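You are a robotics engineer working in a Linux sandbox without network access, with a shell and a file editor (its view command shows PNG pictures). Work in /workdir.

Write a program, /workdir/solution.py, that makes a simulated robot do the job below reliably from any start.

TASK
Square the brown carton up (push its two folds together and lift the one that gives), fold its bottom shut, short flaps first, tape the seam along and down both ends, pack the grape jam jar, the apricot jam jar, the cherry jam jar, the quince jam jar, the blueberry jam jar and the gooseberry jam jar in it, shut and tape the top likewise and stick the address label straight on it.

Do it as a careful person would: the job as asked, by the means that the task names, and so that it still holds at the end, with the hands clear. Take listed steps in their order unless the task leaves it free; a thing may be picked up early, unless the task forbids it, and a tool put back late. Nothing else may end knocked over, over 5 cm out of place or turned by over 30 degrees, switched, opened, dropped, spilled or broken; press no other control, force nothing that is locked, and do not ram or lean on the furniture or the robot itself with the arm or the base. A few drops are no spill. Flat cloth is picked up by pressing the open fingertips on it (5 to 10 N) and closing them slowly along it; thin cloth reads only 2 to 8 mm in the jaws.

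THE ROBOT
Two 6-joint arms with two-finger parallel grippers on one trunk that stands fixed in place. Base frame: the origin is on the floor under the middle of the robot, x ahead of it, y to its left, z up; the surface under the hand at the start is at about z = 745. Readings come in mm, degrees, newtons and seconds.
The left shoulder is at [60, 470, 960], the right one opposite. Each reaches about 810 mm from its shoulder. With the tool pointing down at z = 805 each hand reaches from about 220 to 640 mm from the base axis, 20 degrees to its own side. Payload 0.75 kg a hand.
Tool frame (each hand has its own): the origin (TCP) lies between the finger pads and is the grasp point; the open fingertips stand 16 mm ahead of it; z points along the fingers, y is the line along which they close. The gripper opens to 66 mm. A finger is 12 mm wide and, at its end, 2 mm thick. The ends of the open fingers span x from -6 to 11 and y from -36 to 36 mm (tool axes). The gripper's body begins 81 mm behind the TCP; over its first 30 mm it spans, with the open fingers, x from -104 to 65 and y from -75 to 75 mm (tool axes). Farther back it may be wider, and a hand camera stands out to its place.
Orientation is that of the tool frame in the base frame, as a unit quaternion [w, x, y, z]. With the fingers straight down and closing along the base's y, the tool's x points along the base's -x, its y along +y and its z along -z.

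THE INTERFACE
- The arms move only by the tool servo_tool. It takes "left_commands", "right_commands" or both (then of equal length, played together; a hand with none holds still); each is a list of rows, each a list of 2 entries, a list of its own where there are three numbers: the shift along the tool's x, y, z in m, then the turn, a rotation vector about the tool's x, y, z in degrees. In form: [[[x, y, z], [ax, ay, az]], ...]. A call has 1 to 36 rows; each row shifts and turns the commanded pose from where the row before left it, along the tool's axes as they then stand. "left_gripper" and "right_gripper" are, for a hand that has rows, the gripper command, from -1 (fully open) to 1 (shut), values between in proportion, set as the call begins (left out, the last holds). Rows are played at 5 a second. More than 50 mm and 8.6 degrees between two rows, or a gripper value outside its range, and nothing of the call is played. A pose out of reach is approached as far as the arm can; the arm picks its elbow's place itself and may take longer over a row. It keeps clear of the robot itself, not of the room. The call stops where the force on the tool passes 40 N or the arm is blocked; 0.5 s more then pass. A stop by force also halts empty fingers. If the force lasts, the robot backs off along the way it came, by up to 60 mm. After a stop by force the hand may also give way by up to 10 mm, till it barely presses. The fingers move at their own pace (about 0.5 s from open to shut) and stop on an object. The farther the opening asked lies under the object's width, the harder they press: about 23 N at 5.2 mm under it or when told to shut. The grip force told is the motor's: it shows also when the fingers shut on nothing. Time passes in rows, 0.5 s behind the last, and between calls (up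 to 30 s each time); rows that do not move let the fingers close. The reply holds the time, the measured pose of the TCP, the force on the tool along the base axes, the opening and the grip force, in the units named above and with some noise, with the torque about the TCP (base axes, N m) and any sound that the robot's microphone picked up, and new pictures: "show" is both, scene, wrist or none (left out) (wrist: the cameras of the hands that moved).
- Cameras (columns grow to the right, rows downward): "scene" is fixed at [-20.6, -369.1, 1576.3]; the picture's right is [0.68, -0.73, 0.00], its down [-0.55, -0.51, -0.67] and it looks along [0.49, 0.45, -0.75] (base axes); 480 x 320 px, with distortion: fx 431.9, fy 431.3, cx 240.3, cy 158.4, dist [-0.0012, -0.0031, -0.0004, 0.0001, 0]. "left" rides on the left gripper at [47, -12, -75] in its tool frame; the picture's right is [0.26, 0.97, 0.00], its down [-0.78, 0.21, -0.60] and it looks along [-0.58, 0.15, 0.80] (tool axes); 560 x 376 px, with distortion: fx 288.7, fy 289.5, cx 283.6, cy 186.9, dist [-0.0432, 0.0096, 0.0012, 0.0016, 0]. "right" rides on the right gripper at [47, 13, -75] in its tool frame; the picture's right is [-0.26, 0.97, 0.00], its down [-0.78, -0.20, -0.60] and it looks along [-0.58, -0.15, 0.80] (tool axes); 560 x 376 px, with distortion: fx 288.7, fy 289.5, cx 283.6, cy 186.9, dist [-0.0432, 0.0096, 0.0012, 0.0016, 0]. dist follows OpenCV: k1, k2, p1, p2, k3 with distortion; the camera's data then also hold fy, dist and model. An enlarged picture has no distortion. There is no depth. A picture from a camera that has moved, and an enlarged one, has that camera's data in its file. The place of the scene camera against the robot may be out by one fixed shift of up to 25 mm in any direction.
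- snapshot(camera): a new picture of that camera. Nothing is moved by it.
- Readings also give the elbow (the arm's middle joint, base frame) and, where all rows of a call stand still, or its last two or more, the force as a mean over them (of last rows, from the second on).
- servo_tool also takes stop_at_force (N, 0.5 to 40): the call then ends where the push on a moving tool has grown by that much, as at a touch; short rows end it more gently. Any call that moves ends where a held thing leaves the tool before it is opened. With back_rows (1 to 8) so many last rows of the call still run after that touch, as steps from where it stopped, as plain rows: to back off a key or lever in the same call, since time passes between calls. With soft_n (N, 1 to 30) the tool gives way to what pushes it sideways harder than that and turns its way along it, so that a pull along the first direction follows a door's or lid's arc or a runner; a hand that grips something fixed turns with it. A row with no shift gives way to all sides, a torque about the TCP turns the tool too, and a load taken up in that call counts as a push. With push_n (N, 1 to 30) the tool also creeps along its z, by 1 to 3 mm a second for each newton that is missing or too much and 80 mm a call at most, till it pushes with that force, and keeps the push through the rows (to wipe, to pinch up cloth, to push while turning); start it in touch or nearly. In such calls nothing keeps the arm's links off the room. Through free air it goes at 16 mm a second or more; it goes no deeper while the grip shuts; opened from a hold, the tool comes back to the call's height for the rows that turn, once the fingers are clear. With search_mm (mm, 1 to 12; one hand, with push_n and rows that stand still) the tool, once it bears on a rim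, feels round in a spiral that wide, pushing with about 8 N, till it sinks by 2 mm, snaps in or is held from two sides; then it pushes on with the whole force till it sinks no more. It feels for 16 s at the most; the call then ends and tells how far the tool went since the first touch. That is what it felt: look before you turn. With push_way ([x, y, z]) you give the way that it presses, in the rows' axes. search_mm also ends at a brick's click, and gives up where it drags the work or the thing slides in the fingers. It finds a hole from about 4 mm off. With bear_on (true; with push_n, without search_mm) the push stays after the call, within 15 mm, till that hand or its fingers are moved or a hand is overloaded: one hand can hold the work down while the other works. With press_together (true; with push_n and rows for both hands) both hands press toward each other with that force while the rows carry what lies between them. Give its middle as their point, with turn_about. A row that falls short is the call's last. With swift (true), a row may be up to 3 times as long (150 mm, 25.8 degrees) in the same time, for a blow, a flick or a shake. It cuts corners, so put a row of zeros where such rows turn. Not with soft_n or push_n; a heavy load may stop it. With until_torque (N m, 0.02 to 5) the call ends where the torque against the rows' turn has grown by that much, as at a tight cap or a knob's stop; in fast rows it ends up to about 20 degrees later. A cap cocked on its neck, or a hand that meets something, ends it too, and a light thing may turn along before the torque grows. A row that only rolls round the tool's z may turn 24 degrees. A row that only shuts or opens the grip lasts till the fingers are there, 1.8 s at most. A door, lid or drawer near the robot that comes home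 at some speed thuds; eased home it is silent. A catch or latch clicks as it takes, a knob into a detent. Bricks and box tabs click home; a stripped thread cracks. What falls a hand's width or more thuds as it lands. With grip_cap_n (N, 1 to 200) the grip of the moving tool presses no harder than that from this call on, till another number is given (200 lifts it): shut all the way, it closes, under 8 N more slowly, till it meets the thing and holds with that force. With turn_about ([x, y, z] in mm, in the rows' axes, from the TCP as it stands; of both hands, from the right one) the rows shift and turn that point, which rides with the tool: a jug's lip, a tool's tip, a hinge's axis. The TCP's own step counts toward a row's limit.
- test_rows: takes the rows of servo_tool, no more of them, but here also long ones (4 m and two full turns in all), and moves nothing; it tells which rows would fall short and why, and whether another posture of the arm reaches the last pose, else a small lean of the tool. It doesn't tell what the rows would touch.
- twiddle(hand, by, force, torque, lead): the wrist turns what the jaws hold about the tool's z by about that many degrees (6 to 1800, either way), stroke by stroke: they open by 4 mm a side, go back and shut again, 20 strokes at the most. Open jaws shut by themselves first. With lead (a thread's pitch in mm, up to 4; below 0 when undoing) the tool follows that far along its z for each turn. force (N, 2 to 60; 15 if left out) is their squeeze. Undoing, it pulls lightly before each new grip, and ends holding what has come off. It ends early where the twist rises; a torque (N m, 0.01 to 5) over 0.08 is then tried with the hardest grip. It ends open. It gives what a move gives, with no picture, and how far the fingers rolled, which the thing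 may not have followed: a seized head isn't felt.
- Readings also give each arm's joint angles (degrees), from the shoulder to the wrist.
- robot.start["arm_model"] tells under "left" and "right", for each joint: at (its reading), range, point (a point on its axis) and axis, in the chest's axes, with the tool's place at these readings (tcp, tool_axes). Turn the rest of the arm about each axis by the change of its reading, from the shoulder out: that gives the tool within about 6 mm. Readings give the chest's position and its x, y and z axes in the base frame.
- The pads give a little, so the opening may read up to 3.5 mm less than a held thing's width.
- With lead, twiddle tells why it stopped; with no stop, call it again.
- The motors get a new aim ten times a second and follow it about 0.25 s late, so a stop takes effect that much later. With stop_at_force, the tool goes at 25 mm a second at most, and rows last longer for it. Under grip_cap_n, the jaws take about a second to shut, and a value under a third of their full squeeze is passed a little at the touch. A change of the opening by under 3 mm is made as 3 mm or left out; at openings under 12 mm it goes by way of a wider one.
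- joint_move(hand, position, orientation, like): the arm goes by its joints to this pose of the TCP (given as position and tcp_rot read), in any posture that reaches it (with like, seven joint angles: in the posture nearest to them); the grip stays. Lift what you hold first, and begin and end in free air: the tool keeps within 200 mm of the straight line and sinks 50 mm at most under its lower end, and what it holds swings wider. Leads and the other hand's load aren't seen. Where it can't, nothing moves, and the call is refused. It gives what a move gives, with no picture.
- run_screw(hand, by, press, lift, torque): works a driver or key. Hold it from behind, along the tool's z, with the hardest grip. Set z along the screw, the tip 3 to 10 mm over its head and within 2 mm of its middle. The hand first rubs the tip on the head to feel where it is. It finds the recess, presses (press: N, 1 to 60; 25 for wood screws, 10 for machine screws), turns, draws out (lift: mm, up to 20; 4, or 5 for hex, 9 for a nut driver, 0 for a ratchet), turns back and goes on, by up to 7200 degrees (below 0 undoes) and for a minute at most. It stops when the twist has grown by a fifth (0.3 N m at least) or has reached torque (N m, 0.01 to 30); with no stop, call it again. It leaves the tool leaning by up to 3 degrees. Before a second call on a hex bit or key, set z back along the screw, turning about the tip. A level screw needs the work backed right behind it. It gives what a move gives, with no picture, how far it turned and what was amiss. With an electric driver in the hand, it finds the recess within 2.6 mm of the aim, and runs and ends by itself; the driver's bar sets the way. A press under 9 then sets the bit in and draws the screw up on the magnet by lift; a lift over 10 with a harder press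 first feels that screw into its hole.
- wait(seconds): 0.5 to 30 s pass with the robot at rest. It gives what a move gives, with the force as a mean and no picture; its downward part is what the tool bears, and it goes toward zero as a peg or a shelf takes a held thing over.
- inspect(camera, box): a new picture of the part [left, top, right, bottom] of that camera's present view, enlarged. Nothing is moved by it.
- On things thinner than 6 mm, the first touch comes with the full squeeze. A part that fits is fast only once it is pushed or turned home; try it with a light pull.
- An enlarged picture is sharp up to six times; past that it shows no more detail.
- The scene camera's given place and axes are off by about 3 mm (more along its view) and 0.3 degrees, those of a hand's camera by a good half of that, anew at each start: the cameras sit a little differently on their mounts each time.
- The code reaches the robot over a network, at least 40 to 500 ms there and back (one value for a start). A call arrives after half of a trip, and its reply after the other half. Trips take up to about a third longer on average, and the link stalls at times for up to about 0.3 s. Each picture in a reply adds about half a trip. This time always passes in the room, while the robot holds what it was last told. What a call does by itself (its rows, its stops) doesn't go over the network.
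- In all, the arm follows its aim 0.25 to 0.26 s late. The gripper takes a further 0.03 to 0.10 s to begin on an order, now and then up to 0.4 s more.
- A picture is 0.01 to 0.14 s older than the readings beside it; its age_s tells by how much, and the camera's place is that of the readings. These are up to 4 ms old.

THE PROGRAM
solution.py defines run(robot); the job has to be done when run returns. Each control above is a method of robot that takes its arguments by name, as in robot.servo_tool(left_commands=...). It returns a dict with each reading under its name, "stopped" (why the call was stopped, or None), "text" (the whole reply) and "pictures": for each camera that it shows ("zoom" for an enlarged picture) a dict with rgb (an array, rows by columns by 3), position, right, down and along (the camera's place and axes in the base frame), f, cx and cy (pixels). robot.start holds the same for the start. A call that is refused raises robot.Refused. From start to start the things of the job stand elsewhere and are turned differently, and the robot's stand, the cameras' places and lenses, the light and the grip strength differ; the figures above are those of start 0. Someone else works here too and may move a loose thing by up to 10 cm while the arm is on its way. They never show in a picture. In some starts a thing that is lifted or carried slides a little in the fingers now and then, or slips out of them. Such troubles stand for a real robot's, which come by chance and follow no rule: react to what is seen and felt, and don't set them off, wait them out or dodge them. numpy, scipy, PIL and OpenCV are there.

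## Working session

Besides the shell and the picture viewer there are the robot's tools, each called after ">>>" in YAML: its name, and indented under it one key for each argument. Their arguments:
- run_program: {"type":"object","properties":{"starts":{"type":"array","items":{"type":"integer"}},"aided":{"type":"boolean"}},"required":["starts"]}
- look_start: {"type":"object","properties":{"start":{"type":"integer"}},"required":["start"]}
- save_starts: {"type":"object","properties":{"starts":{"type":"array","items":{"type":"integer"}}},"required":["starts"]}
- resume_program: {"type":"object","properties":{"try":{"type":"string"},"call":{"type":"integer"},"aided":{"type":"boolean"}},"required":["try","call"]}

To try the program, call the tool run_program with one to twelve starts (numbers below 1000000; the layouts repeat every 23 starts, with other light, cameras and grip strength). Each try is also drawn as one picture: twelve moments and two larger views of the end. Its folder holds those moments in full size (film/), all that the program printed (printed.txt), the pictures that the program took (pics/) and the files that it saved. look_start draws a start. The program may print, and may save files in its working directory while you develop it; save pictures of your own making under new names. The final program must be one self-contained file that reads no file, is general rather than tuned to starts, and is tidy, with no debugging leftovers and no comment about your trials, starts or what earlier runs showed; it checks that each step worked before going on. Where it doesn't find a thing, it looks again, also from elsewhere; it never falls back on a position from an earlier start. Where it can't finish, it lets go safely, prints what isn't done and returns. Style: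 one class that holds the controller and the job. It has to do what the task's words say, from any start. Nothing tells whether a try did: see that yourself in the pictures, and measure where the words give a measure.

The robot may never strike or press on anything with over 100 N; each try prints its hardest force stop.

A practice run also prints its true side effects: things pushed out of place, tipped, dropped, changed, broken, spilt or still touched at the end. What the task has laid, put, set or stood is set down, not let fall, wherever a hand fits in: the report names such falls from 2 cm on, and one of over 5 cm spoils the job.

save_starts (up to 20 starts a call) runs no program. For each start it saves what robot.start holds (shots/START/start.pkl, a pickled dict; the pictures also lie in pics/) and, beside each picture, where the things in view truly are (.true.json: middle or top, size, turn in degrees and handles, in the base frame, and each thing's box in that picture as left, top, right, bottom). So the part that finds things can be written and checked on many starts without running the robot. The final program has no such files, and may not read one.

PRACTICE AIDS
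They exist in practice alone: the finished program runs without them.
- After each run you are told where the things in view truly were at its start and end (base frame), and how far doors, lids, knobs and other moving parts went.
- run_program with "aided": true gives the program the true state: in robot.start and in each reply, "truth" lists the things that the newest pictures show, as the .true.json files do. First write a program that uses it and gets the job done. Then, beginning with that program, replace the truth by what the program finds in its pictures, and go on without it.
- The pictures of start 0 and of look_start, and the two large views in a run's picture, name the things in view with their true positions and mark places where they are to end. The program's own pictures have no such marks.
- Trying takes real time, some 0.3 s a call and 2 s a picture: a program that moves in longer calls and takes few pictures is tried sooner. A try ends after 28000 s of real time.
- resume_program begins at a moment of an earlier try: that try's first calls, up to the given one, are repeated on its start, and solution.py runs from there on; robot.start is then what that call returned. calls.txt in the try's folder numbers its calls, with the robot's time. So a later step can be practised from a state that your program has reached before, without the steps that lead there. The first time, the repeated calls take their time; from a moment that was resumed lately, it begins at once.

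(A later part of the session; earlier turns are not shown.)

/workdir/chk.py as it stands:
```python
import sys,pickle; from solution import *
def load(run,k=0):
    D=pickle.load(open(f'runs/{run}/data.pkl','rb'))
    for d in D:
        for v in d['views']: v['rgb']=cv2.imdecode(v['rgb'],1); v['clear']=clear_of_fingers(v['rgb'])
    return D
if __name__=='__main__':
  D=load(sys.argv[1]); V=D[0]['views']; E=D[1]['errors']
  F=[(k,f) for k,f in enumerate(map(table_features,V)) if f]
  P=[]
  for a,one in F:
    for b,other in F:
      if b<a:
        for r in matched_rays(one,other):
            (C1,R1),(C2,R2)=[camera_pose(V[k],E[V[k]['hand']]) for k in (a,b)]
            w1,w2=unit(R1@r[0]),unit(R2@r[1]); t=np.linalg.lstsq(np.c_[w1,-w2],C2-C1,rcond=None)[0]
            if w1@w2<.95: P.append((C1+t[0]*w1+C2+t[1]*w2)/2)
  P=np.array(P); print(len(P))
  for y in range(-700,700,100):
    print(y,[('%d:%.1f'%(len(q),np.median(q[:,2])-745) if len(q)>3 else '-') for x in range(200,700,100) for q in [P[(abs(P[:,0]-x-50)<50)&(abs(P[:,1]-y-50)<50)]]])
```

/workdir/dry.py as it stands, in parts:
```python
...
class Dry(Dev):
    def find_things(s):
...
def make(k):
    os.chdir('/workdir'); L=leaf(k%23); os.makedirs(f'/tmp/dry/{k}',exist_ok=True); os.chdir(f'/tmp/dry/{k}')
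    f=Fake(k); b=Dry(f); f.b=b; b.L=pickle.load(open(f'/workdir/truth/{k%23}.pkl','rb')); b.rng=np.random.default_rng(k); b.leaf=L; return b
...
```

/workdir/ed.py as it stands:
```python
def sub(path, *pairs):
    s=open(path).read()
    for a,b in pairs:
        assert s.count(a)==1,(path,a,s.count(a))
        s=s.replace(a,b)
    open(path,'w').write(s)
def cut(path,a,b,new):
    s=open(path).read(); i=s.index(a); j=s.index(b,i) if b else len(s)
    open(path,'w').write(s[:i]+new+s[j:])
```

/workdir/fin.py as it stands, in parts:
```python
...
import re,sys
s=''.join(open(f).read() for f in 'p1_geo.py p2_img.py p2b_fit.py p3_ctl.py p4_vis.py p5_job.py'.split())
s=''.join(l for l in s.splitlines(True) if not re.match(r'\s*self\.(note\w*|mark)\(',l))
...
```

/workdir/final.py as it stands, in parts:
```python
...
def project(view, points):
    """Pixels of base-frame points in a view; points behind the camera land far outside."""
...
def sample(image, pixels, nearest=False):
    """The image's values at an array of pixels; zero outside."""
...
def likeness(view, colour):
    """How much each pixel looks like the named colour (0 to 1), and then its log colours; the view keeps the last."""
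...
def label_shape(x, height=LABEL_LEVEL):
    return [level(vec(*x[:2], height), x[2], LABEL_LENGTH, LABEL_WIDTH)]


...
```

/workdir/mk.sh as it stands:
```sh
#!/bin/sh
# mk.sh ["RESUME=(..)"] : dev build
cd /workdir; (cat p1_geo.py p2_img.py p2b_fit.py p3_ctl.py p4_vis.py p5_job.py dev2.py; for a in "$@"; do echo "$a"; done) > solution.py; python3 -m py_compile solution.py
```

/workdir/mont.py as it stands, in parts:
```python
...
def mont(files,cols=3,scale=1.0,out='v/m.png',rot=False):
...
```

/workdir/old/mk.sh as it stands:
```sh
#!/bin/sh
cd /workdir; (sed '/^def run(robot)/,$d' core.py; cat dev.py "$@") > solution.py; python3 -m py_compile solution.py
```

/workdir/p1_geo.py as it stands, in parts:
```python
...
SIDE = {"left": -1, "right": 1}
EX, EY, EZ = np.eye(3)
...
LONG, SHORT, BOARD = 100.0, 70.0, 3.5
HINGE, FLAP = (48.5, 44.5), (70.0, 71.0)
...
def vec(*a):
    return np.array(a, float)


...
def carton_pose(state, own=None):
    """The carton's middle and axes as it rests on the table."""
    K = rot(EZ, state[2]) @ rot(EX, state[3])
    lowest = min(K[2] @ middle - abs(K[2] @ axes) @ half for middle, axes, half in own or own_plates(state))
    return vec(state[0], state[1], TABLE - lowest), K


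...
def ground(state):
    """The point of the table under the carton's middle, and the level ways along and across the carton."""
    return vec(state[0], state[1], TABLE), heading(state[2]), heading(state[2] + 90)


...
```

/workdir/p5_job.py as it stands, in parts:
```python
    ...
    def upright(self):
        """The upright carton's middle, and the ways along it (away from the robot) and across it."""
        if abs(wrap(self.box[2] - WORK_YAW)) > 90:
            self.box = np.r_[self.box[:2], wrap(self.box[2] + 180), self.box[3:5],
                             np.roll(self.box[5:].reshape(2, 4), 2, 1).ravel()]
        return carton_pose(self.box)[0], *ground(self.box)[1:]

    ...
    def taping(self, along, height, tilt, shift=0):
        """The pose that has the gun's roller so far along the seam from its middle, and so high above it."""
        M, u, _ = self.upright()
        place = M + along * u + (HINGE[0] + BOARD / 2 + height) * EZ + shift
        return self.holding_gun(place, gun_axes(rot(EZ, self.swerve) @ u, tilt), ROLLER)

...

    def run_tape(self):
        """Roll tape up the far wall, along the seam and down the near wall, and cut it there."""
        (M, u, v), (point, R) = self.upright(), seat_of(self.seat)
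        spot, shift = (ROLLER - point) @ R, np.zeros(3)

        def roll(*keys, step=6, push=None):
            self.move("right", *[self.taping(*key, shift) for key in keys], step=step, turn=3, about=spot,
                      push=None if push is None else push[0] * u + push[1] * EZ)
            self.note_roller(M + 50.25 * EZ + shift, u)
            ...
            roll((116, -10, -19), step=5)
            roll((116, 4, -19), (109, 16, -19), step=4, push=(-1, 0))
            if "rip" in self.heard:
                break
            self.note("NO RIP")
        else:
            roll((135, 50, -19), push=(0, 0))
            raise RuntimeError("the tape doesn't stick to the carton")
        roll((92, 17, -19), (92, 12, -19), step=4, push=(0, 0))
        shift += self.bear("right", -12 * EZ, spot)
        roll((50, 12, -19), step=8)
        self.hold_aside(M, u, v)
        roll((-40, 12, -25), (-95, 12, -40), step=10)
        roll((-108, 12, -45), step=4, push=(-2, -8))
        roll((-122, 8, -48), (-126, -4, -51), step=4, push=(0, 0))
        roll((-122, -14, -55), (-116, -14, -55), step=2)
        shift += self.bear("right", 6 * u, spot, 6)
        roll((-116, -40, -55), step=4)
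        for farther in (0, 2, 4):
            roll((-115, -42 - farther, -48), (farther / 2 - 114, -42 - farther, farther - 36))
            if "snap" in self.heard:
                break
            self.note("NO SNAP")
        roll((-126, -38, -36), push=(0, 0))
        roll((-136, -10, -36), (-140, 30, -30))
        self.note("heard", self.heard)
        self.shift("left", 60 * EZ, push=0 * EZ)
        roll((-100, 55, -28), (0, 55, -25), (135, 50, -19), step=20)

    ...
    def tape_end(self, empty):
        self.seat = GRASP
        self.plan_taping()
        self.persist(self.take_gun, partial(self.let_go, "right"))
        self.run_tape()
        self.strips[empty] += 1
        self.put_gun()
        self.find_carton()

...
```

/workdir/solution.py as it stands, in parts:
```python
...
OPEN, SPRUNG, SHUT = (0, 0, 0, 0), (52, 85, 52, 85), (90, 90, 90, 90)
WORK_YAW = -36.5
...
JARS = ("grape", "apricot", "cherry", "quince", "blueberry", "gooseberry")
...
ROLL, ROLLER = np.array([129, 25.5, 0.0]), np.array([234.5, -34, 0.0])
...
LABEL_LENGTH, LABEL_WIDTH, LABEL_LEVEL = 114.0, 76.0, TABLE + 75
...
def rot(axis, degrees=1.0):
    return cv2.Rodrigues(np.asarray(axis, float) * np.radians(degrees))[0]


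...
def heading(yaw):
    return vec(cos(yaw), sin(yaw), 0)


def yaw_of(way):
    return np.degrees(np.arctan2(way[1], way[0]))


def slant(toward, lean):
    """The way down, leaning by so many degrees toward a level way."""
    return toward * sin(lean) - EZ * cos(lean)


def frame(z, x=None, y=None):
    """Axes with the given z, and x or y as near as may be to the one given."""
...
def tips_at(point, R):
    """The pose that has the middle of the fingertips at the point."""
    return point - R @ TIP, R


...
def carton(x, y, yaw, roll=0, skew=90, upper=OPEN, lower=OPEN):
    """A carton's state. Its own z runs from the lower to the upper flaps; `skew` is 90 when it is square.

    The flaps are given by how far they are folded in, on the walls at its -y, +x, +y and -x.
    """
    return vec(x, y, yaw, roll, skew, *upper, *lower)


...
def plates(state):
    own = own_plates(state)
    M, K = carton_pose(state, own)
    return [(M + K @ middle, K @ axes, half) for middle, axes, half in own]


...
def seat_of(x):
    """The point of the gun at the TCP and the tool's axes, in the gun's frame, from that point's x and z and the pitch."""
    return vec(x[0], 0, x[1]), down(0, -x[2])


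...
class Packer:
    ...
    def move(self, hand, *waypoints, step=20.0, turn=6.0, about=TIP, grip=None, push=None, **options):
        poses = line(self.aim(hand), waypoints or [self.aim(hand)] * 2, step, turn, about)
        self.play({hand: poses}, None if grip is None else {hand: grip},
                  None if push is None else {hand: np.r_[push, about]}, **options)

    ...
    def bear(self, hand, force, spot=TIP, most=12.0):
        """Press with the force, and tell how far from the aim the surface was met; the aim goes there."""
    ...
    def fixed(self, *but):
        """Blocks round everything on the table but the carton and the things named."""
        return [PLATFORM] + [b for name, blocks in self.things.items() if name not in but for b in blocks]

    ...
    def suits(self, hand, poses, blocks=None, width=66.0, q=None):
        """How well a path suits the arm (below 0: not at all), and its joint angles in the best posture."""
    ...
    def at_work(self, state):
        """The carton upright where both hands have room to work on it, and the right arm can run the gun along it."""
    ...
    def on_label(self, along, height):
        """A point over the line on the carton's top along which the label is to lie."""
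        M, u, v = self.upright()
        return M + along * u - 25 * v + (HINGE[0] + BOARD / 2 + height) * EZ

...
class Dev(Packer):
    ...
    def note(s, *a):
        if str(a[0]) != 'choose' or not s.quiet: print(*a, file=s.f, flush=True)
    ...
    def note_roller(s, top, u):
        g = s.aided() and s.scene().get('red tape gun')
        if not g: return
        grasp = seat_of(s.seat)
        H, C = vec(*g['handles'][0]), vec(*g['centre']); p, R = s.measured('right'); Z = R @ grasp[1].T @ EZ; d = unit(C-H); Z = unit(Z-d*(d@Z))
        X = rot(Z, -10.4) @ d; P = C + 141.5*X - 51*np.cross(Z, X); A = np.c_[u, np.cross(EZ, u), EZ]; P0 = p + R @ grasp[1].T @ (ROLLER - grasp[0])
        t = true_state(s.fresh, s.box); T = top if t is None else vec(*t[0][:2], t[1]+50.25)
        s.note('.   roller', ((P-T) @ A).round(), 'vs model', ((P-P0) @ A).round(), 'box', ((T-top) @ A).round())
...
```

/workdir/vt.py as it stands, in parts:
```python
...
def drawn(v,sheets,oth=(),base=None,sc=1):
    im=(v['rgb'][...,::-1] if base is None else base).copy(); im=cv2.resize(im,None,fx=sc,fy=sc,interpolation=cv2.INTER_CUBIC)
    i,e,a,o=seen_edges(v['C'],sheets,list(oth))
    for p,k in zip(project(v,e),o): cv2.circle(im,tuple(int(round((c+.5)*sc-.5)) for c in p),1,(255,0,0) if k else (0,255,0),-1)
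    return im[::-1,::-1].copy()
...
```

```bash
cd /workdir; cat > t45.py <<'E'
from vt import *
import glob
for run in sorted(glob.glob('runs/122_*')):
    D=[d for d in load(run[5:]) if d['kind']=='taped']; o=[]
    for d in D:
        v=d['views'][0]; box=d['box']; M=carton_pose(box)[0]; _,u,w=ground(box); hand=v['hand']
        top=M+(HINGE[0]+BOARD/2)*EZ; end=SIDE[hand]*u
        pts=top+(LONG+BOARD)*end-np.arange(6,70,1)[:,None]*EZ
        px=project(v,pts[:,None]+vec(-50,-42,42,50,-10,0,10)[:,None]*w)
        y=sample(likeness(v,'card'),px)[...,3]; dd=np.median(y[:,4:],1)-np.median(y[:,:4],1)
        o.append('%s%s%d'%(d['stage'][-3],'NF'[hand=='right'],6+np.argmax(np.r_[dd,0]<.3)))
    print(run[-2:],*o)
E
python3 t45.py
```

```text
70 tN61 tF41 tN21 tF43 tN6 tF42 tN22 tF42
71 tN60 tF41 tN6 tF40 tN6 tF40
74
77 tN62 tF21 tN62 tF42 tN6 tF22 tN22 tF42 tN70 tF42
80 tN60 tF41 tN6 tF6 tN6 tF22 tN6 tF22
82 tN61 tF42 tN70 tF45
84 tN59 tF39 tN60 tF42
86 tN41 tF41 tN70 tF41
87 tN62 tF40 tN70 tF41
89 tN60 tF39 tN6 tF40 tN6 tF39 tN6 tF40
90 tN64 tF38 tN6 tF41 tN6 tF40 tN6 tF41
91 tN61 tF39 tN6 tF40
```

```bash
cd /workdir; cat > e7.py <<'E'
from ed import *
cut('p5_job.py','    def run_tape(self):','        roll((92, 17, -19), (92, 12, -19)','''    def run_tape(self, press):
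        """Roll tape up the far wall, along the seam and down the near wall, and cut it there."""
        (M, u, v), (point, R) = self.upright(), seat_of(self.seat)
        spot, shift = (ROLLER - point) @ R, np.zeros(3)

        def roll(*keys, step=6, push=None, give=0):
            self.move("right", *[self.taping(*key, shift + give) for key in keys], step=step, turn=3, about=spot,
                      push=None if push is None else push[0] * u + push[1] * EZ)
            self.note_roller(M + 50.25 * EZ + shift, u)

        def press_wall(force, *keys):
            """The gun gives in the jaws as it presses on a wall, so the hand follows up; tells by how much."""
            give = np.zeros(3)
            for key in keys:
                give += self.bear("right", force * u, spot, max(0, 18 - abs(give @ u)))
                self.note("  give", round(give @ u))
                roll(key, step=4, give=give)
            return give

        self.heard = ""
        for harder in (0, 1.5, 3):
            roll((135, 25, -19), (135, -40, -19), step=15, push=(0, 0))
            roll((121, -40, -19), (116, -40, -19), step=3)
            wall = self.bear("right", -6 * u, spot, 9)
            shift += wall
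            press_wall(-press - harder - 1, (116, -26, -19), (116, -10, -19))
            if "rip" in self.heard:
                break
            self.note("NO RIP")
            shift -= wall
            roll((135, -10, -19), push=(0, 0))
        else:
            roll((135, 50, -19))
            raise RuntimeError("the tape doesn't stick to the carton")
        roll((116, 4, -19), (109, 16, -19), step=4, push=(-1, 0))
''')
sub('p5_job.py',('''        roll((-116, -40, -55), step=4)
        for farther in (0, 2, 4):
            roll((-115, -42 - farther, -48), (farther / 2 - 114, -42 - farther, farther - 36))
''','''        give = press_wall(press, (-116, -22, -55), (-116, -31, -55), (-116, -40, -55))
        for farther in (0, 2, 4):
            roll((-115, -42 - farther, -48), (farther / 2 - 114, -42 - farther, farther - 36), push=(6, 0), give=give / 2)
'''),('self.run_tape()','self.run_tape(7 + self.strips[empty])'))
E
cat ed.py; python3 e7.py; sed -n '/def run_tape/,/def hold_aside/p' p5_job.py | head -45; grep MARK runs/122_start80/log.txt runs/122_start90/log.txt | grep -E "shut0|MARK 11"; python3 - <<'E'
import pickle
from solution import *
S=pickle.load(open('/workdir/runs/122_start80/st.pkl','rb')); print({k:v[0] for k,v in S.items()})
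E
```

```text
def sub(path, *pairs):
    s=open(path).read()
    for a,b in pairs:
        assert s.count(a)==1,(path,a,s.count(a))
        s=s.replace(a,b)
    open(path,'w').write(s)
def cut(path,a,b,new):
    s=open(path).read(); i=s.index(a); j=s.index(b,i) if b else len(s)
    open(path,'w').write(s[:i]+new+s[j:])
    def run_tape(self, press):
        """Roll tape up the far wall, along the seam and down the near wall, and cut it there."""
        (M, u, v), (point, R) = self.upright(), seat_of(self.seat)
        spot, shift = (ROLLER - point) @ R, np.zeros(3)

        def roll(*keys, step=6, push=None, give=0):
            self.move("right", *[self.taping(*key, shift + give) for key in keys], step=step, turn=3, about=spot,
                      push=None if push is None else push[0] * u + push[1] * EZ)
            self.note_roller(M + 50.25 * EZ + shift, u)

        def press_wall(force, *keys):
            """The gun gives in the jaws as it presses on a wall, so the hand follows up; tells by how much."""
            give = np.zeros(3)
            for key in keys:
                give += self.bear("right", force * u, spot, max(0, 18 - abs(give @ u)))
                self.note("  give", round(give @ u))
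                roll(key, step=4, give=give)
            return give

        self.heard = ""
        for harder in (0, 1.5, 3):
            roll((135, 25, -19), (135, -40, -19), step=15, push=(0, 0))
            roll((121, -40, -19), (116, -40, -19), step=3)
            wall = self.bear("right", -6 * u, spot, 9)
            shift += wall
            press_wall(-press - harder - 1, (116, -26, -19), (116, -10, -19))
            if "rip" in self.heard:
                break
            self.note("NO RIP")
            shift -= wall
            roll((135, -10, -19), push=(0, 0))
        else:
            roll((135, 50, -19))
            raise RuntimeError("the tape doesn't stick to the carton")
        roll((116, 4, -19), (109, 16, -19), step=4, push=(-1, 0))
        roll((92, 17, -19), (92, 12, -19), step=4, push=(0, 0))
        shift += self.bear("right", -12 * EZ, spot)
        roll((50, 12, -19), step=8)
        self.hold_aside(M, u, v)
        roll((-40, 12, -25), (-95, 12, -40), step=10)
        roll((-108, 12, -45), step=4, push=(-2, -8))
        roll((-122, 8, -48), (-126, -4, -51), step=4, push=(0, 0))
        roll((-122, -14, -55), (-116, -14, -55), step=2)
        shift += self.bear("right", 6 * u, spot, 6)
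        give = press_wall(press, (-116, -22, -55), (-116, -31, -55), (-116, -40, -55))
runs/122_start80/log.txt:MARK shut0 call 667 t1376 cpu92 mb250
runs/122_start80/log.txt:MARK shut0 call 772 t1594 cpu99 mb250
runs/122_start80/log.txt:MARK shut0 call 885 t1829 cpu105 mb251
runs/122_start80/log.txt:MARK 11 call 971 t2004 cpu110 mb251
runs/122_start90/log.txt:MARK shut0 call 695 t1474 cpu131 mb253
runs/122_start90/log.txt:MARK shut0 call 800 t1693 cpu138 mb254
runs/122_start90/log.txt:MARK shut0 call 906 t1915 cpu144 mb254
runs/122_start90/log.txt:MARK 11 call 994 t2095 cpu149 mb254
{0: 0, 1: 45, 2: 174, 'shut1': 267, 3: 349, 4: 391, 5: 435, 6: 457, 7: 478, 8: 503, 9: 526, 10: 571, 'shut0': 885, 11: 971}
```

```bash
cd /workdir; for r in 77 71; do sed -n '/^== 11/,$p' runs/122_start$r/log.txt | grep -v "^MARK" | cut -c1-150 | head -34; done; grep -H "^LABEL\|  label \[.*true.*tilt [0-9]\." runs/12[0-2]_*/log.txt runs/119_*/log.txt | grep LABEL | cut -c6-80 | tr '\n' ';'
```

```text
== 11 sticking the label on
  label [  0. -25.] -18 0.14 true [ 189. -138.   25.] yaw 44 tilt 0 [819.0, 821.0]
.1100 s look:1258 |r [374 -242 969] e[-1.8 -2.9 2.6] F[-8 -6 -1] w66
.see find label 424 -211 10 0.85/32 err 3 -3 1
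LABEL (60, -1) 11
.1102 s stick_label:2183 |r [323 -238 913] e[1.6 1.3 -0.6] F[7 2 -6] w66
.1103 s stick_label:2183 |r [322 -236 847] e[1.1 2.5 3.5] F[2 3 3] w66
.1104 p stick_label:2184 |r [344 -234 831] e[-1.3 0.4 -0.3] F[-2 0 2] w26
.see stick_label label 424 -211 9 0.76/20 err 3 -3 0
.1106 p settle:1036 |r [346 -235 831] e[-0.2 0.2 -0.1] F[0 0 -2] w26
.1107 p stick_label:2187 |r [371 -230 828] e[-2.3 0.5 -0.6] F[-4 0 1] w26
.1108 p stick_label:2188 |r [375 -227 843] e[2.1 3.5 15.6] F[-10 -5 19] w1
.1109 p stick_label:2189 |r [384 -228 923] e[-1.8 0.5 -0.8] F[-2 1 -1] w0
.conf 345 14 y-35.3 r0 k89.4 [90 90 90 90|91 90 90 87] 0.86/197
.1112 s stick_label:2192 |l [378 -28 978] e[0.3 2.1 6.4] F[-15 16 -4] w66
.1113 s stick_label:2193 |r [264 -69 1243] e[168.2 30.5 -174.9] F[6 1 -1] w0 STOP stopped (right hand): the held thing left the tool; the commanded po
TROUBLE stick_label:2193/go:1170/swing:1072/check:971 stopped (right hand): the held thing left the tool; the commanded pose is now the measured one c
  state 344 15 y-34.4 r-0 k88.5 [90 90 90 90|90 90 90 87] z50 p-0
.1115 p let_go:2250 |l [372 -34 985] e[-0.1 -1.9 6 ] F[-1 2 -6] w66 HEARD thud
.1116 p draw_off:2240 |l [381 -19 1019] e[-1.6 -1.3 9.4] F[-4 5 -6] w66
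.1117 p let_go:2250 |r [287 -72 1220] e[23.8 -3.1 -23.4] F[3 2 -1] w25
.1118 p draw_off:2240 |r [284 -126 1252] e[15.3 -2.7 -15.8] F[2 4 3] w25
.1119 s park:1185 |l [289 293 1133] e[1.5 -2.7 1.6] F[6 -5 5] w66
.1120 s park:1185 |r [285 -296 1131] e[-2.4 0 -1.1] F[-7 -2 -5] w25
.1121 p park:1187 |r [285 -296 1131] e[-2.7 0 -0.6] F[-4 -1 -4] w66
  BOX 345 12 y-34.5 r0 k90.1 [90 90 90 90|91 90 90 87] 0.75/405 err 1 -2 -0 -0 2 0 0 -0 0
  label [-58. -20.] -32 0.48 true [-85. -26.  50.] yaw -121 tilt 1 [843.0, 846.0]
END t2028 calls 1127 real 2750 cpu 124
== 11 sticking the label on
  label [  0. -25.] -18 0.14 true [ 208. -171.   25.] yaw 46 tilt 0 [819.0, 821.0]
.882 s look:1258 |r [364 -278 972] e[2 -0.8 5.3] F[0 -1 2] w66
.see find label 410 -248 11 0.85/32 err 4 0 0
LABEL (60, -1) 11
.884 s stick_label:2183 |r [309 -277 913] e[1.2 1.1 0 ] F[5 3 -4] w66
.885 s stick_label:2183 |r [310 -278 846] e[2.9 0.4 3 ] F[3 0 4] w66
.886 p stick_label:2184 |r [333 -273 832] e[0.5 0.3 0.3] F[0 1 -3] w26
.see stick_label label 409 -247 11 0.79/20 err 3 1 0
.888 p stick_label:2187 |r [359 -268 829] e[-0.7 0.5 0.2] F[-4 0 0] w26
.889 p stick_label:2188 |r [363 -266 843] e[3.8 2.9 15.8] F[-8 -5 17] w0
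.890 p stick_label:2189 |r [372 -265 924] e[0.2 0.9 0.4] F[3 1 0] w0
.conf 335 12 y-35.9 r0 k88.8 [90 90 90 90|91 89 90 87] 0.86/190
.893 s stick_label:2192 |l [368 -31 978] e[0.1 2.3 6.4] F[-12 13 -2] w66
.894 s stick_label:2193 |r [223 -82 1276] e[137.9 32.2 -133.5] F[2 0 2] w0 STOP stopped (right hand): the held thing left the tool; the commanded pose
TROUBLE stick_label:2193/go:1170/swing:1072/check:971 stopped (right hand): the held thing left the tool; the commanded pose is now the measured one c
  state 333 12 y-35.4 r-0 k88.5 [90 90 90 90|90 89 90 87] z50 p-0
.896 p let_go:2250 |l [368 -32 984] e[0.5 -1.2 6.5] F[3 -6 -3] w66
.897 p draw_off:2240 |l [378 -18 1023] e[0.1 -1.7 14.9] F[6 -6 1] w66
.898 p let_go:2250 |r [226 -82 1273] e[3 0.4 -3.3] F[3 0 -2] w25
.899 p draw_off:2240 |r [236 -135 1297] e[0.9 0.5 -1.8] F[-2 0 -3] w25
.900 s park:1185 |l [289 293 1133] e[1.3 -2.8 0.9] F[5 -4 4] w66
.901 s park:1185 |r [287 -295 1135] e[-0.5 0.7 3.1] F[-1 2 2] w25
.902 p park:1187 |r [286 -295 1135] e[-1.4 0.9 3.1] F[0 1 0] w66
  BOX 336 11 y-35.5 r0 k89.6 [90 90 90 90|91 89 90 87] 0.88/374 err 3 -1 -0 -0 1 -0 0 -0 0
  label [  0. -25.] -18 0.14 true [ 164. -270.  261.] yaw 28 tilt 94 [995.0, 1118.0]
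.909 s look:1258 |r [364 -277 973] e[2.3 0.3 6.5] F[1 0 3] w66
  SEE find label 427 -319 9 0.39/26 err 43 -20 94
.911 s look:1258 |r [416 -373 968] e[-2.9 1.3 1.6] F[-9 -2 -2] w66
  SEE find label 430 -226 10 0.37/64 err -15 161 84
.913 s look:1258 |r [376 -212 969] e[-0.7 -3.4 2.3] F[-6 -5 -1] w66
  SEE find label 430 -224 10 0.41/64 err 77 17 -171
LABEL (60, -1) 11
.915 s stick_label:2183 |r [329 -252 914] e[1.9 1.7 0.2] F[5 2 -3] w66
120_start52/log.txt:LABEL (15, 1) 9;120_start56/log.txt:LABEL (60, -1) 11;120_start58/log.txt:LABEL (15, -1) 9;120_start60/log.txt:LABEL (60, -1) 11;120_start62/log.txt:LABEL (15, 1) 8;122_start70/log.txt:LABEL (60, -1) 11;122_start71/log.txt:LABEL (60, -1) 11;122_start71/log.txt:LABEL (60, -1) 11;122_start71/log.txt:LABEL (60, -1) 11;122_start71/log.txt:LABEL (60, -1) 11;122_start71/log.txt:LABEL (60, -1) 11;122_start71/log.txt:LABEL (60, -1) 11;122_start71/log.txt:LABEL (60, -1) 11;122_start77/log.txt:LABEL (60, -1) 11;122_start80/log.txt:LABEL (60, -1) 11;122_start82/log.txt:LABEL (60, -1) 11;122_start84/log.txt:LABEL (30, -1) 8;122_start86/log.txt:LABEL (15, 1) 8;122_start87/log.txt:LABEL (60, -1) 11;122_start89/log.txt:LABEL (30, -1) 8;122_start90/log.txt:LABEL (60, -1) 11;122_start91/log.txt:LABEL (15, 1) 8;119_start19/log.txt:LABEL (15, -1) 9;119_start4/log.txt:LABEL (60, -1) 11;119_start7/log.txt:LABEL (60, -1) 11;
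```

```bash
cd /workdir; for d in runs/12[02]_* runs/119_*; do o=$(grep -m1 "^LABEL" $d/log.txt); [ -n "$o" ] && echo "$(basename $d) $o $(sed -n '/^LABEL/,$p' $d/log.txt | grep -m1 "see stick_label" | cut -d' ' -f4-6,8-) | $(sed -n '/^LABEL/,$p' $d/log.txt | grep "p stick_label.*|r" | sed -n 3p | cut -d'|' -f2) | swings $(sed -n '/^LABEL/,$p' $d/log.txt | grep "s stick_label.*|r" | wc -l) | $(grep "  label" $d/log.txt | tail -1 | sed 's/.*true//; s/tilt.*//')"; done | cut -c1-170; python3 - <<'E'
import pickle,json
T=pickle.load(open('truth/2.pkl','rb'))
for n,t in (T.items() if isinstance(T,dict) else [(t['name'],t) for t in T]):
    if 'label' in n: print(n,t)
E
cat > t46.py <<'E'
from vt import *
D=[d for d in load('122_start71') if d['kind']=='sight' and d['name']=='label'][:2]
D+=[d for d in load('122_start91') if d['kind']=='sight' and d['name']=='label'][:2]
mont([drawn(d['views'][0],label_shape(d['found'])) for d in D],2,1.3)
E
python3 t46.py
```

```text
120_start52 LABEL (15, 1) 9 467 -178 -1 err 1 -3 0 | r [412 -183 835] e[2.4 1 8.8] F[-6 -4 7] w0 | swings 5 |  [-13. -24.  49.] yaw 0 
120_start56 LABEL (60, -1) 11 457 -175 -13 err 3 2 -0 | r [409 -171 844] e[6.4 1.7 16.8] F[-8 -9 14] w0 | swings 6 |  [-14. -33.  50.] yaw -3 
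120_start58 LABEL (15, -1) 9 484 -263 9 err -2 -2 -0 | r [430 -273 835] e[3.4 0.9 8 ] F[-7 -4 8] w0 | swings 7 |  [-11. -22.  50.] yaw -1 
120_start60 LABEL (60, -1) 11 456 -353 -5 err 4 4 -0 | r [405 -358 840] e[2.6 1.8 12.4] F[-9 -1 18] w3 | swings 8 |  [ -6. -28.  50.] yaw -1 
120_start62 LABEL (15, 1) 8 452 -255 22 err 1 -6 0 | r [403 -280 836] e[2.1 2.4 9.6] F[-8 -4 10] w0 | swings 7 |  [-11. -24.  50.] yaw -1 
122_start70 LABEL (60, -1) 11 443 -208 -6 err 2 4 0 | r [393 -210 844] e[4.1 3.3 16.6] F[-10 -7 18] w0 | swings 6 |  [ -5. -30.  49.] yaw -2 
122_start71 LABEL (60, -1) 11 409 -247 11 err 3 1 0 | r [363 -266 843] e[3.8 2.9 15.8] F[-8 -5 17] w0 | swings 23 |  [ 254. -205.   23.] yaw 164 
122_start77 LABEL (60, -1) 11 424 -211 9 err 3 -3 0 | r [375 -227 843] e[2.1 3.5 15.6] F[-10 -5 19] w1 | swings 3 |  [-85. -26.  50.] yaw -121 
122_start80 LABEL (60, -1) 11 478 -199 -16 err 4 3 1 | r [428 -192 844] e[4.8 2.1 16.7] F[-10 -8 16] w0 | swings 6 |  [-10. -31.  50.] yaw -2 
122_start82 LABEL (60, -1) 11  | r [494 -359 844] e[3.6 0.4 16 ] F[-9 -4 15] w0 | swings 7 |  [-12. -26.  50.] yaw -1 
122_start84 LABEL (30, -1) 8 425 -370 16 err -1 2 0 | r [374 -389 836] e[3 1.7 9.3] F[-7 -2 16] w1 | swings 5 |  [ -5. -25.  50.] yaw -2 
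122_start86 LABEL (15, 1) 8 572 -236 -7 err 4 -4 -1 | r [517 -235 836] e[2.6 0.6 10.2] F[-6 -4 7] w0 | swings 5 |  [-14. -27.  50.] yaw -1 
122_start87 LABEL (60, -1) 11 446 -204 -15 err 4 4 1 | r [396 -198 845] e[3.2 3.1 17.1] F[-11 -10 18] w0 | swings 6 |  [-10. -30.  50.] yaw -2 
122_start89 LABEL (30, -1) 8 484 -303 -2 err 7 4 0 | r [428 -304 838] e[2.4 1.8 11.5] F[-7 -3 8] w0 | swings 7 |  [-10. -30.  50.] yaw -2 
122_start90 LABEL (60, -1) 11  | r [426 -268 844] e[4.7 2.4 16.7] F[-9 -6 16] w0 | swings 7 |  [ -9. -40.  50.] yaw -9 
122_start91 LABEL (15, 1) 8 526 -321 13 err 1 3 0 | r [475 -341 835] e[3.3 -1.1 9 ] F[-7 -3 8] w0 | swings 11 |  [-10. -24.  50.] yaw -1 
119_start19 LABEL (15, -1) 9 482 -233 0 err -2 2 0 | r [425 -234 836] e[1.7 1 9.4] F[-7 -2 8] w0 | swings 9 |  [ -6. -24.  50.] yaw -1 
119_start4 LABEL (60, -1) 11 437 -179 2 err -6 -3 -1 | r [390 -189 844] e[5.1 3.3 15.8] F[-5 -6 14] w0 | swings 5 |  [-11. -26.  50.] yaw 0 
119_start7 LABEL (60, -1) 11 521 -188 -32 err 2 0 1 | r [473 -166 846] e[3.1 2.5 17.9] F[-10 -9 13] w0 | swings 7 |  [-11. -27.  50.] yaw -3 
address label {'name': 'address label', 'centre': [406.0, -248.0, 820.0], 'size': [76.0, 114.0, 0.0], 'yaw': -79.0, 'tilt': 0, 'foot_top_z': [819.0, 821.0]}
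label feeder {'name': 'label feeder', 'centre': [431.0, -243.0, 782.0], 'size': [120.0, 118.0, 75.0], 'yaw': -79.0, 'tilt': 0, 'foot_top_z': [745.0, 820.0]}
```

View /workdir/v/m.png

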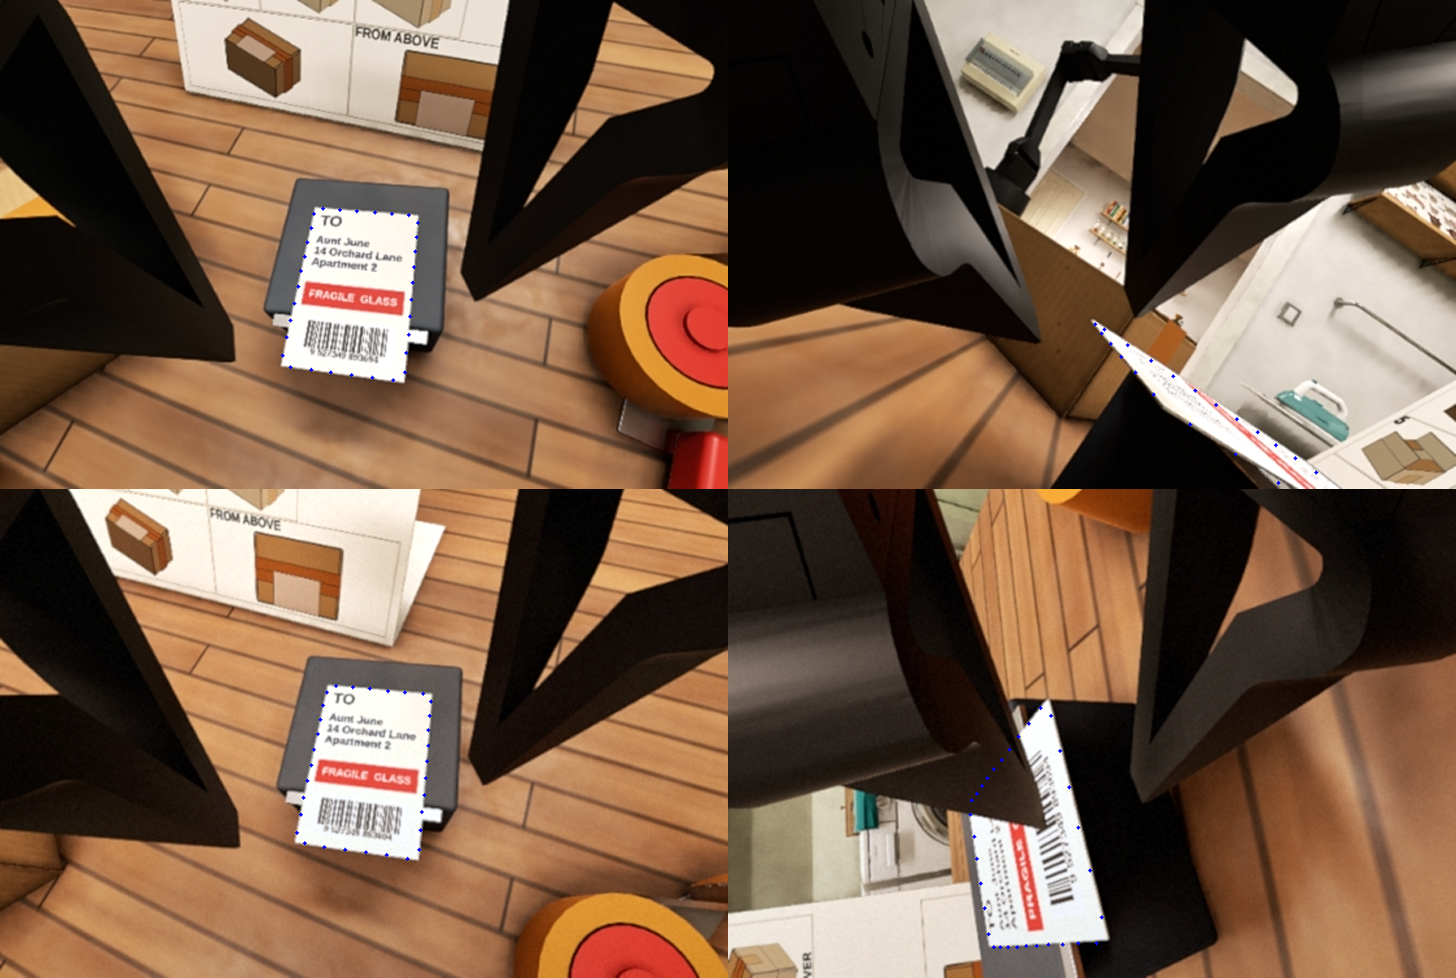

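```bash
cd /workdir; ./mk.sh; cat dry.py | head -60; cat > t47.py <<'E'
from solution import *
import dry
def study(k):
    s=dry.make(k); s.find_things(); s.box=s.at_work(carton(335,10,WORK_YAW,upper=SHUT,lower=SHUT)); M,u,v=s.upright()
    for n in JARS: s.things.pop(n)
    middle, way = vec(*s.places["label"][:2], LABEL_LEVEL), heading(s.places["label"][2])
    def taking(turn, lean, roll, along, height):
        R = frame(slant(rot(EZ, turn) @ way, lean), x=roll * np.cross(EZ, way))
        return tips_at(middle + (along - LABEL_LENGTH / 2) * way + height * EZ, R)
    def laying(turn, lean, roll, along, height):
        R = rot(v, 5) @ rot(EZ, yaw_of(u) - yaw_of(way)) @ taking(turn, lean, roll, 0, 0)[1]
        return tips_at(s.on_label(along, height), R)
    out=[]
    for o in product((-15,0,15,30,45,60),(65,55,75),(1,-1)):
        poses=[taking(*o,*key) for key in ((-40,15),(13,0),(25,130))]
        a=s.suits('right',poses,s.fixed('label')+plates(s.box),30)[0]
        b=s.suits('right',poses+[laying(*o,-18,110),laying(*o,-41,24),laying(*o,-85,35)],s.fixed('label'),30)[0]
        out.append((min(a,b),o))
    out.sort(key=lambda x:-x[0])
    print(k,s.places['label'].round(),*['%s:%d'%(str(o).replace(' ',''),x) for x,o in out[:6]],'| 65:',*['%s:%d'%(str(o).replace(' ',''),x) for x,o in out if o[1]==65][:2],flush=True)
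for k in map(int,sys.argv[1:]): study(k)
E
(python3 t47.py $(seq 0 11) > /tmp/a.txt 2>&1 & python3 t47.py $(seq 12 22) > /tmp/b.txt 2>&1; wait); cat /tmp/a.txt /tmp/b.txt | cut -c1-190
```

```text
"""kinematic dry run of the dev build on layouts"""
import pickle,os,sys,time,numpy as np
os.environ['OMP_NUM_THREADS']='1'
sys.path.insert(0,'/workdir')
from solution import *
import solution as S
class Fake:
    dry=True
    class Refused(Exception): pass
    def __init__(s,k): s.start=pickle.load(open(f'/workdir/shots/0/start.pkl','rb')); s.r=dict(s.start); s.b=None
    def reply(s,**a):
        b=s.b; st=[f.name for f in traceback.extract_stack()]
        for h in HANDS:
            p,R=fk(AS_READ[h],b.q[h]); x,y,z,w=Rotation.from_matrix(R).as_quat()
            s.r.update({h+'_position':p,h+'_tcp_rot':[w,x,y,z],h+'_joint angles':np.insert(b.q[h],2,0)})
            if h+'_gripper' in a: s.r[h+'_gripper_width']=max(33*(1-a[h+'_gripper']),3 if 'pinch' in st else 48 if 'pack' in st else 20 if 'take_gun' in st else 3)
        return dict(s.r,stopped=None,text='',pictures={},heard='ripsnap')
    def __getattr__(s,k): return s.reply
class Dry(Dev):
    def find_things(s):
        T=s.L; r=s.rng; off=r.normal(0,3,2); N=lambda c: vec(*c[:2])+off
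        for n in JARS: s.put(n,vec(*N(T[n]['centre']),LID_LEVEL))
        g=T['red tape gun']; s.put('tape gun',vec(*N(g['handles'][0]),g['yaw']))
        g=T['address label']; s.put('label',vec(*N(g['centre']),g['yaw']+90))
        g=T['jam jar board']; s.put('board',vec(*N(g['centre']),g['yaw']+90))
        s.put('leaflet',s.leaf); s.things.pop('unseen')
        s.box=true_state(T,carton(400,0,T['brown carton']['yaw'],90,2))[0]; s.box[:2]+=off; s.box[5:]=0; s.note('FLAT',s.box[:5])
        for h in HANDS: s.park(h)
    def find(s,hand,name,yaw,aside=(0,0,0),**o): s.look(hand,vec(*s.places[name][:2],TABLE+60)+aside,yaw,**o)
    def find_carton(s,*g,hands=HANDS):
        if g:
            by=sys._getframe(1).f_code.co_name; sd={'open_up':(10,8,5),'carry':(6,6,3),'slide':(4,2,1)}.get(by,(2,2,1))
            s.box=g[0].copy(); s.box[:3]+=s.rng.normal(0,1,3)*sd
        for h in hands: s.park(h)
        s.note('  BOX',fmt(s.box))
    def confirm(s,*h): return s.box
    def confirm_thing(s,h,n): return s.places[n]
    def see_gun(s): pass
    def taped(s):
        M,u,v=s.upright()
        for hand in HANDS: end=SIDE[hand]*u; s.look(hand,M+50*EZ+80*end,yaw_of(-end)-30*SIDE[hand],(45,55),(280,240)); s.park(hand)
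        return True
    def labelled(s): s.lab=getattr(s,'lab',0)+1; return s.lab>1
    def aided(s): return False
    def mark(s,n): pass
    def bear(s,*a,**k): return np.zeros(3)
def leaf(k):
    if not os.path.exists(f'/workdir/truth/leaf{k}.pkl'):
        import vt; V,T=vt.surv(k); x,sup=locate(V[::2],'white',leaflet_shape,vec(630,0,0),(20,20,8),120,range(-24,25,6)); pickle.dump(x,open(f'/workdir/truth/leaf{k}.pkl','wb'))
    return pickle.load(open(f'/workdir/truth/leaf{k}.pkl','rb'))
def make(k):
    os.chdir('/workdir'); L=leaf(k%23); os.makedirs(f'/tmp/dry/{k}',exist_ok=True); os.chdir(f'/tmp/dry/{k}')
    f=Fake(k); b=Dry(f); f.b=b; b.L=pickle.load(open(f'/workdir/truth/{k%23}.pkl','rb')); b.rng=np.random.default_rng(k); b.leaf=L; return b
def one(k):
    t=time.time(); b=make(k); sys.stdout=open('/dev/null','w')
    try: b.work(); o='end'
    except Exception as e: o='' if 'until' in repr(e) else f'FAIL {b.stage}: {e!r} '+'/'.join(f'{x.name}:{x.lineno}' for x in traceback.extract_tb(e.__traceback__)[-3:])
    log=open('log.txt').read().split('\n'); out=[]
    for l in log:
        w=l.split()
0 [ 489. -284.   -1.] (15,55,-1):11 (15,55,1):9 (60,65,-1):4 (15,65,-1):3 (15,65,1):2 (30,65,-1):1 | 65: (60,65,-1):4 (15,65,-1):3
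1 [ 442. -210.   -6.] (30,55,-1):15 (30,55,1):14 (15,55,1):13 (15,55,-1):13 (60,65,-1):4 (15,65,-1):3 | 65: (60,65,-1):4 (15,65,-1):3
2 [ 407. -250.   11.] (60,65,-1):4 (45,65,-1):1 (45,65,1):0 (30,65,1):-6 (15,55,1):-6 (15,55,-1):-7 | 65: (60,65,-1):4 (45,65,-1):1
3 [ 490. -321.  -13.] (15,55,1):23 (15,55,-1):21 (60,65,-1):4 (15,65,-1):3 (15,65,1):2 (30,65,-1):1 | 65: (60,65,-1):4 (15,65,-1):3
4 [ 441. -177.    3.] (15,55,1):12 (15,55,-1):11 (60,65,-1):4 (15,65,-1):3 (15,65,1):2 (30,65,-1):1 | 65: (60,65,-1):4 (15,65,-1):3
5 [ 409. -292.  -32.] (0,55,1):3 (0,55,-1):2 (15,65,-1):-2 (15,55,-1):-2 (45,55,-1):-2 (60,65,-1):-3 | 65: (15,65,-1):-2 (60,65,-1):-3
6 [ 469. -170.   -1.] (15,55,1):23 (15,55,-1):21 (30,55,-1):5 (30,55,1):4 (15,65,-1):3 (15,65,1):2 | 65: (15,65,-1):3 (15,65,1):2
7 [ 519. -187.  -33.] (60,65,-1):4 (45,65,-1):0 (45,55,1):0 (45,55,-1):0 (60,55,-1):0 (60,65,1):0 | 65: (60,65,-1):4 (45,65,-1):0
8 [ 416. -212.    9.] (60,65,-1):4 (45,65,-1):1 (30,65,1):0 (45,65,1):0 (15,55,-1):-2 (15,55,1):-2 | 65: (60,65,-1):4 (45,65,-1):1
9 [ 455. -230.    9.] (15,55,-1):6 (15,55,1):4 (15,65,-1):3 (60,65,-1):2 (15,65,1):2 (30,65,-1):1 | 65: (15,65,-1):3 (60,65,-1):2
10 [ 451. -179.  -13.] (30,55,-1):23 (15,55,1):23 (30,55,1):21 (15,55,-1):21 (60,65,-1):4 (15,65,-1):3 | 65: (60,65,-1):4 (15,65,-1):3
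11 [ 474. -198.  -17.] (30,55,-1):23 (15,55,1):22 (30,55,1):21 (15,55,-1):21 (60,65,-1):4 (15,65,-1):3 | 65: (60,65,-1):4 (15,65,-1):3
12 [ 486. -258.    9.] (15,65,-1):3 (15,65,1):2 (30,65,-1):1 (45,65,-1):1 (30,65,1):0 (60,65,-1):0 | 65: (15,65,-1):3 (15,65,1):2
13 [ 540. -363.   -7.] (60,65,-1):4 (15,65,-1):3 (15,65,1):2 (30,65,-1):1 (45,65,-1):1 (30,65,1):0 | 65: (60,65,-1):4 (15,65,-1):3
14 [ 454. -360.   -5.] (60,65,-1):4 (15,55,-1):4 (15,65,-1):3 (15,55,1):2 (15,65,1):2 (30,65,-1):1 | 65: (60,65,-1):4 (15,65,-1):3
15 [ 422. -375.   16.] (15,65,1):2 (15,65,-1):2 (30,65,-1):1 (45,65,-1):1 (30,65,1):0 (60,65,-1):0 | 65: (15,65,1):2 (15,65,-1):2
16 [ 449. -247.   22.] (15,65,-1):3 (15,65,1):2 (30,65,-1):1 (45,65,-1):1 (30,65,1):0 (60,65,-1):0 | 65: (15,65,-1):3 (15,65,1):2
17 [ 571. -231.   -6.] (15,55,-1):21 (15,55,1):13 (60,65,-1):4 (15,65,-1):3 (15,65,1):2 (30,65,-1):1 | 65: (60,65,-1):4 (15,65,-1):3
18 [ 441. -211.  -16.] (30,55,1):16 (30,55,-1):16 (15,55,-1):14 (15,55,1):13 (60,65,-1):4 (45,55,-1):4 | 65: (60,65,-1):4 (15,65,-1):3
19 [ 483. -232.    0.] (15,55,1):21 (15,55,-1):21 (15,65,-1):3 (15,65,1):2 (30,65,-1):1 (45,65,-1):1 | 65: (15,65,-1):3 (15,65,1):2
20 [ 476. -303.   -2.] (15,55,-1):11 (15,55,1):9 (15,65,-1):3 (15,65,1):2 (30,65,-1):1 (45,65,-1):1 | 65: (15,65,-1):3 (15,65,1):2
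21 [ 469. -261.   -6.] (15,55,-1):24 (15,55,1):23 (60,65,-1):4 (15,65,-1):3 (15,65,1):2 (30,65,-1):1 | 65: (60,65,-1):4 (15,65,-1):3
22 [ 521. -328.   13.] (15,65,-1):3 (15,65,1):2 (30,65,-1):1 (45,65,-1):1 (60,65,-1):1 (30,65,1):0 | 65: (15,65,-1):3 (15,65,1):2
```

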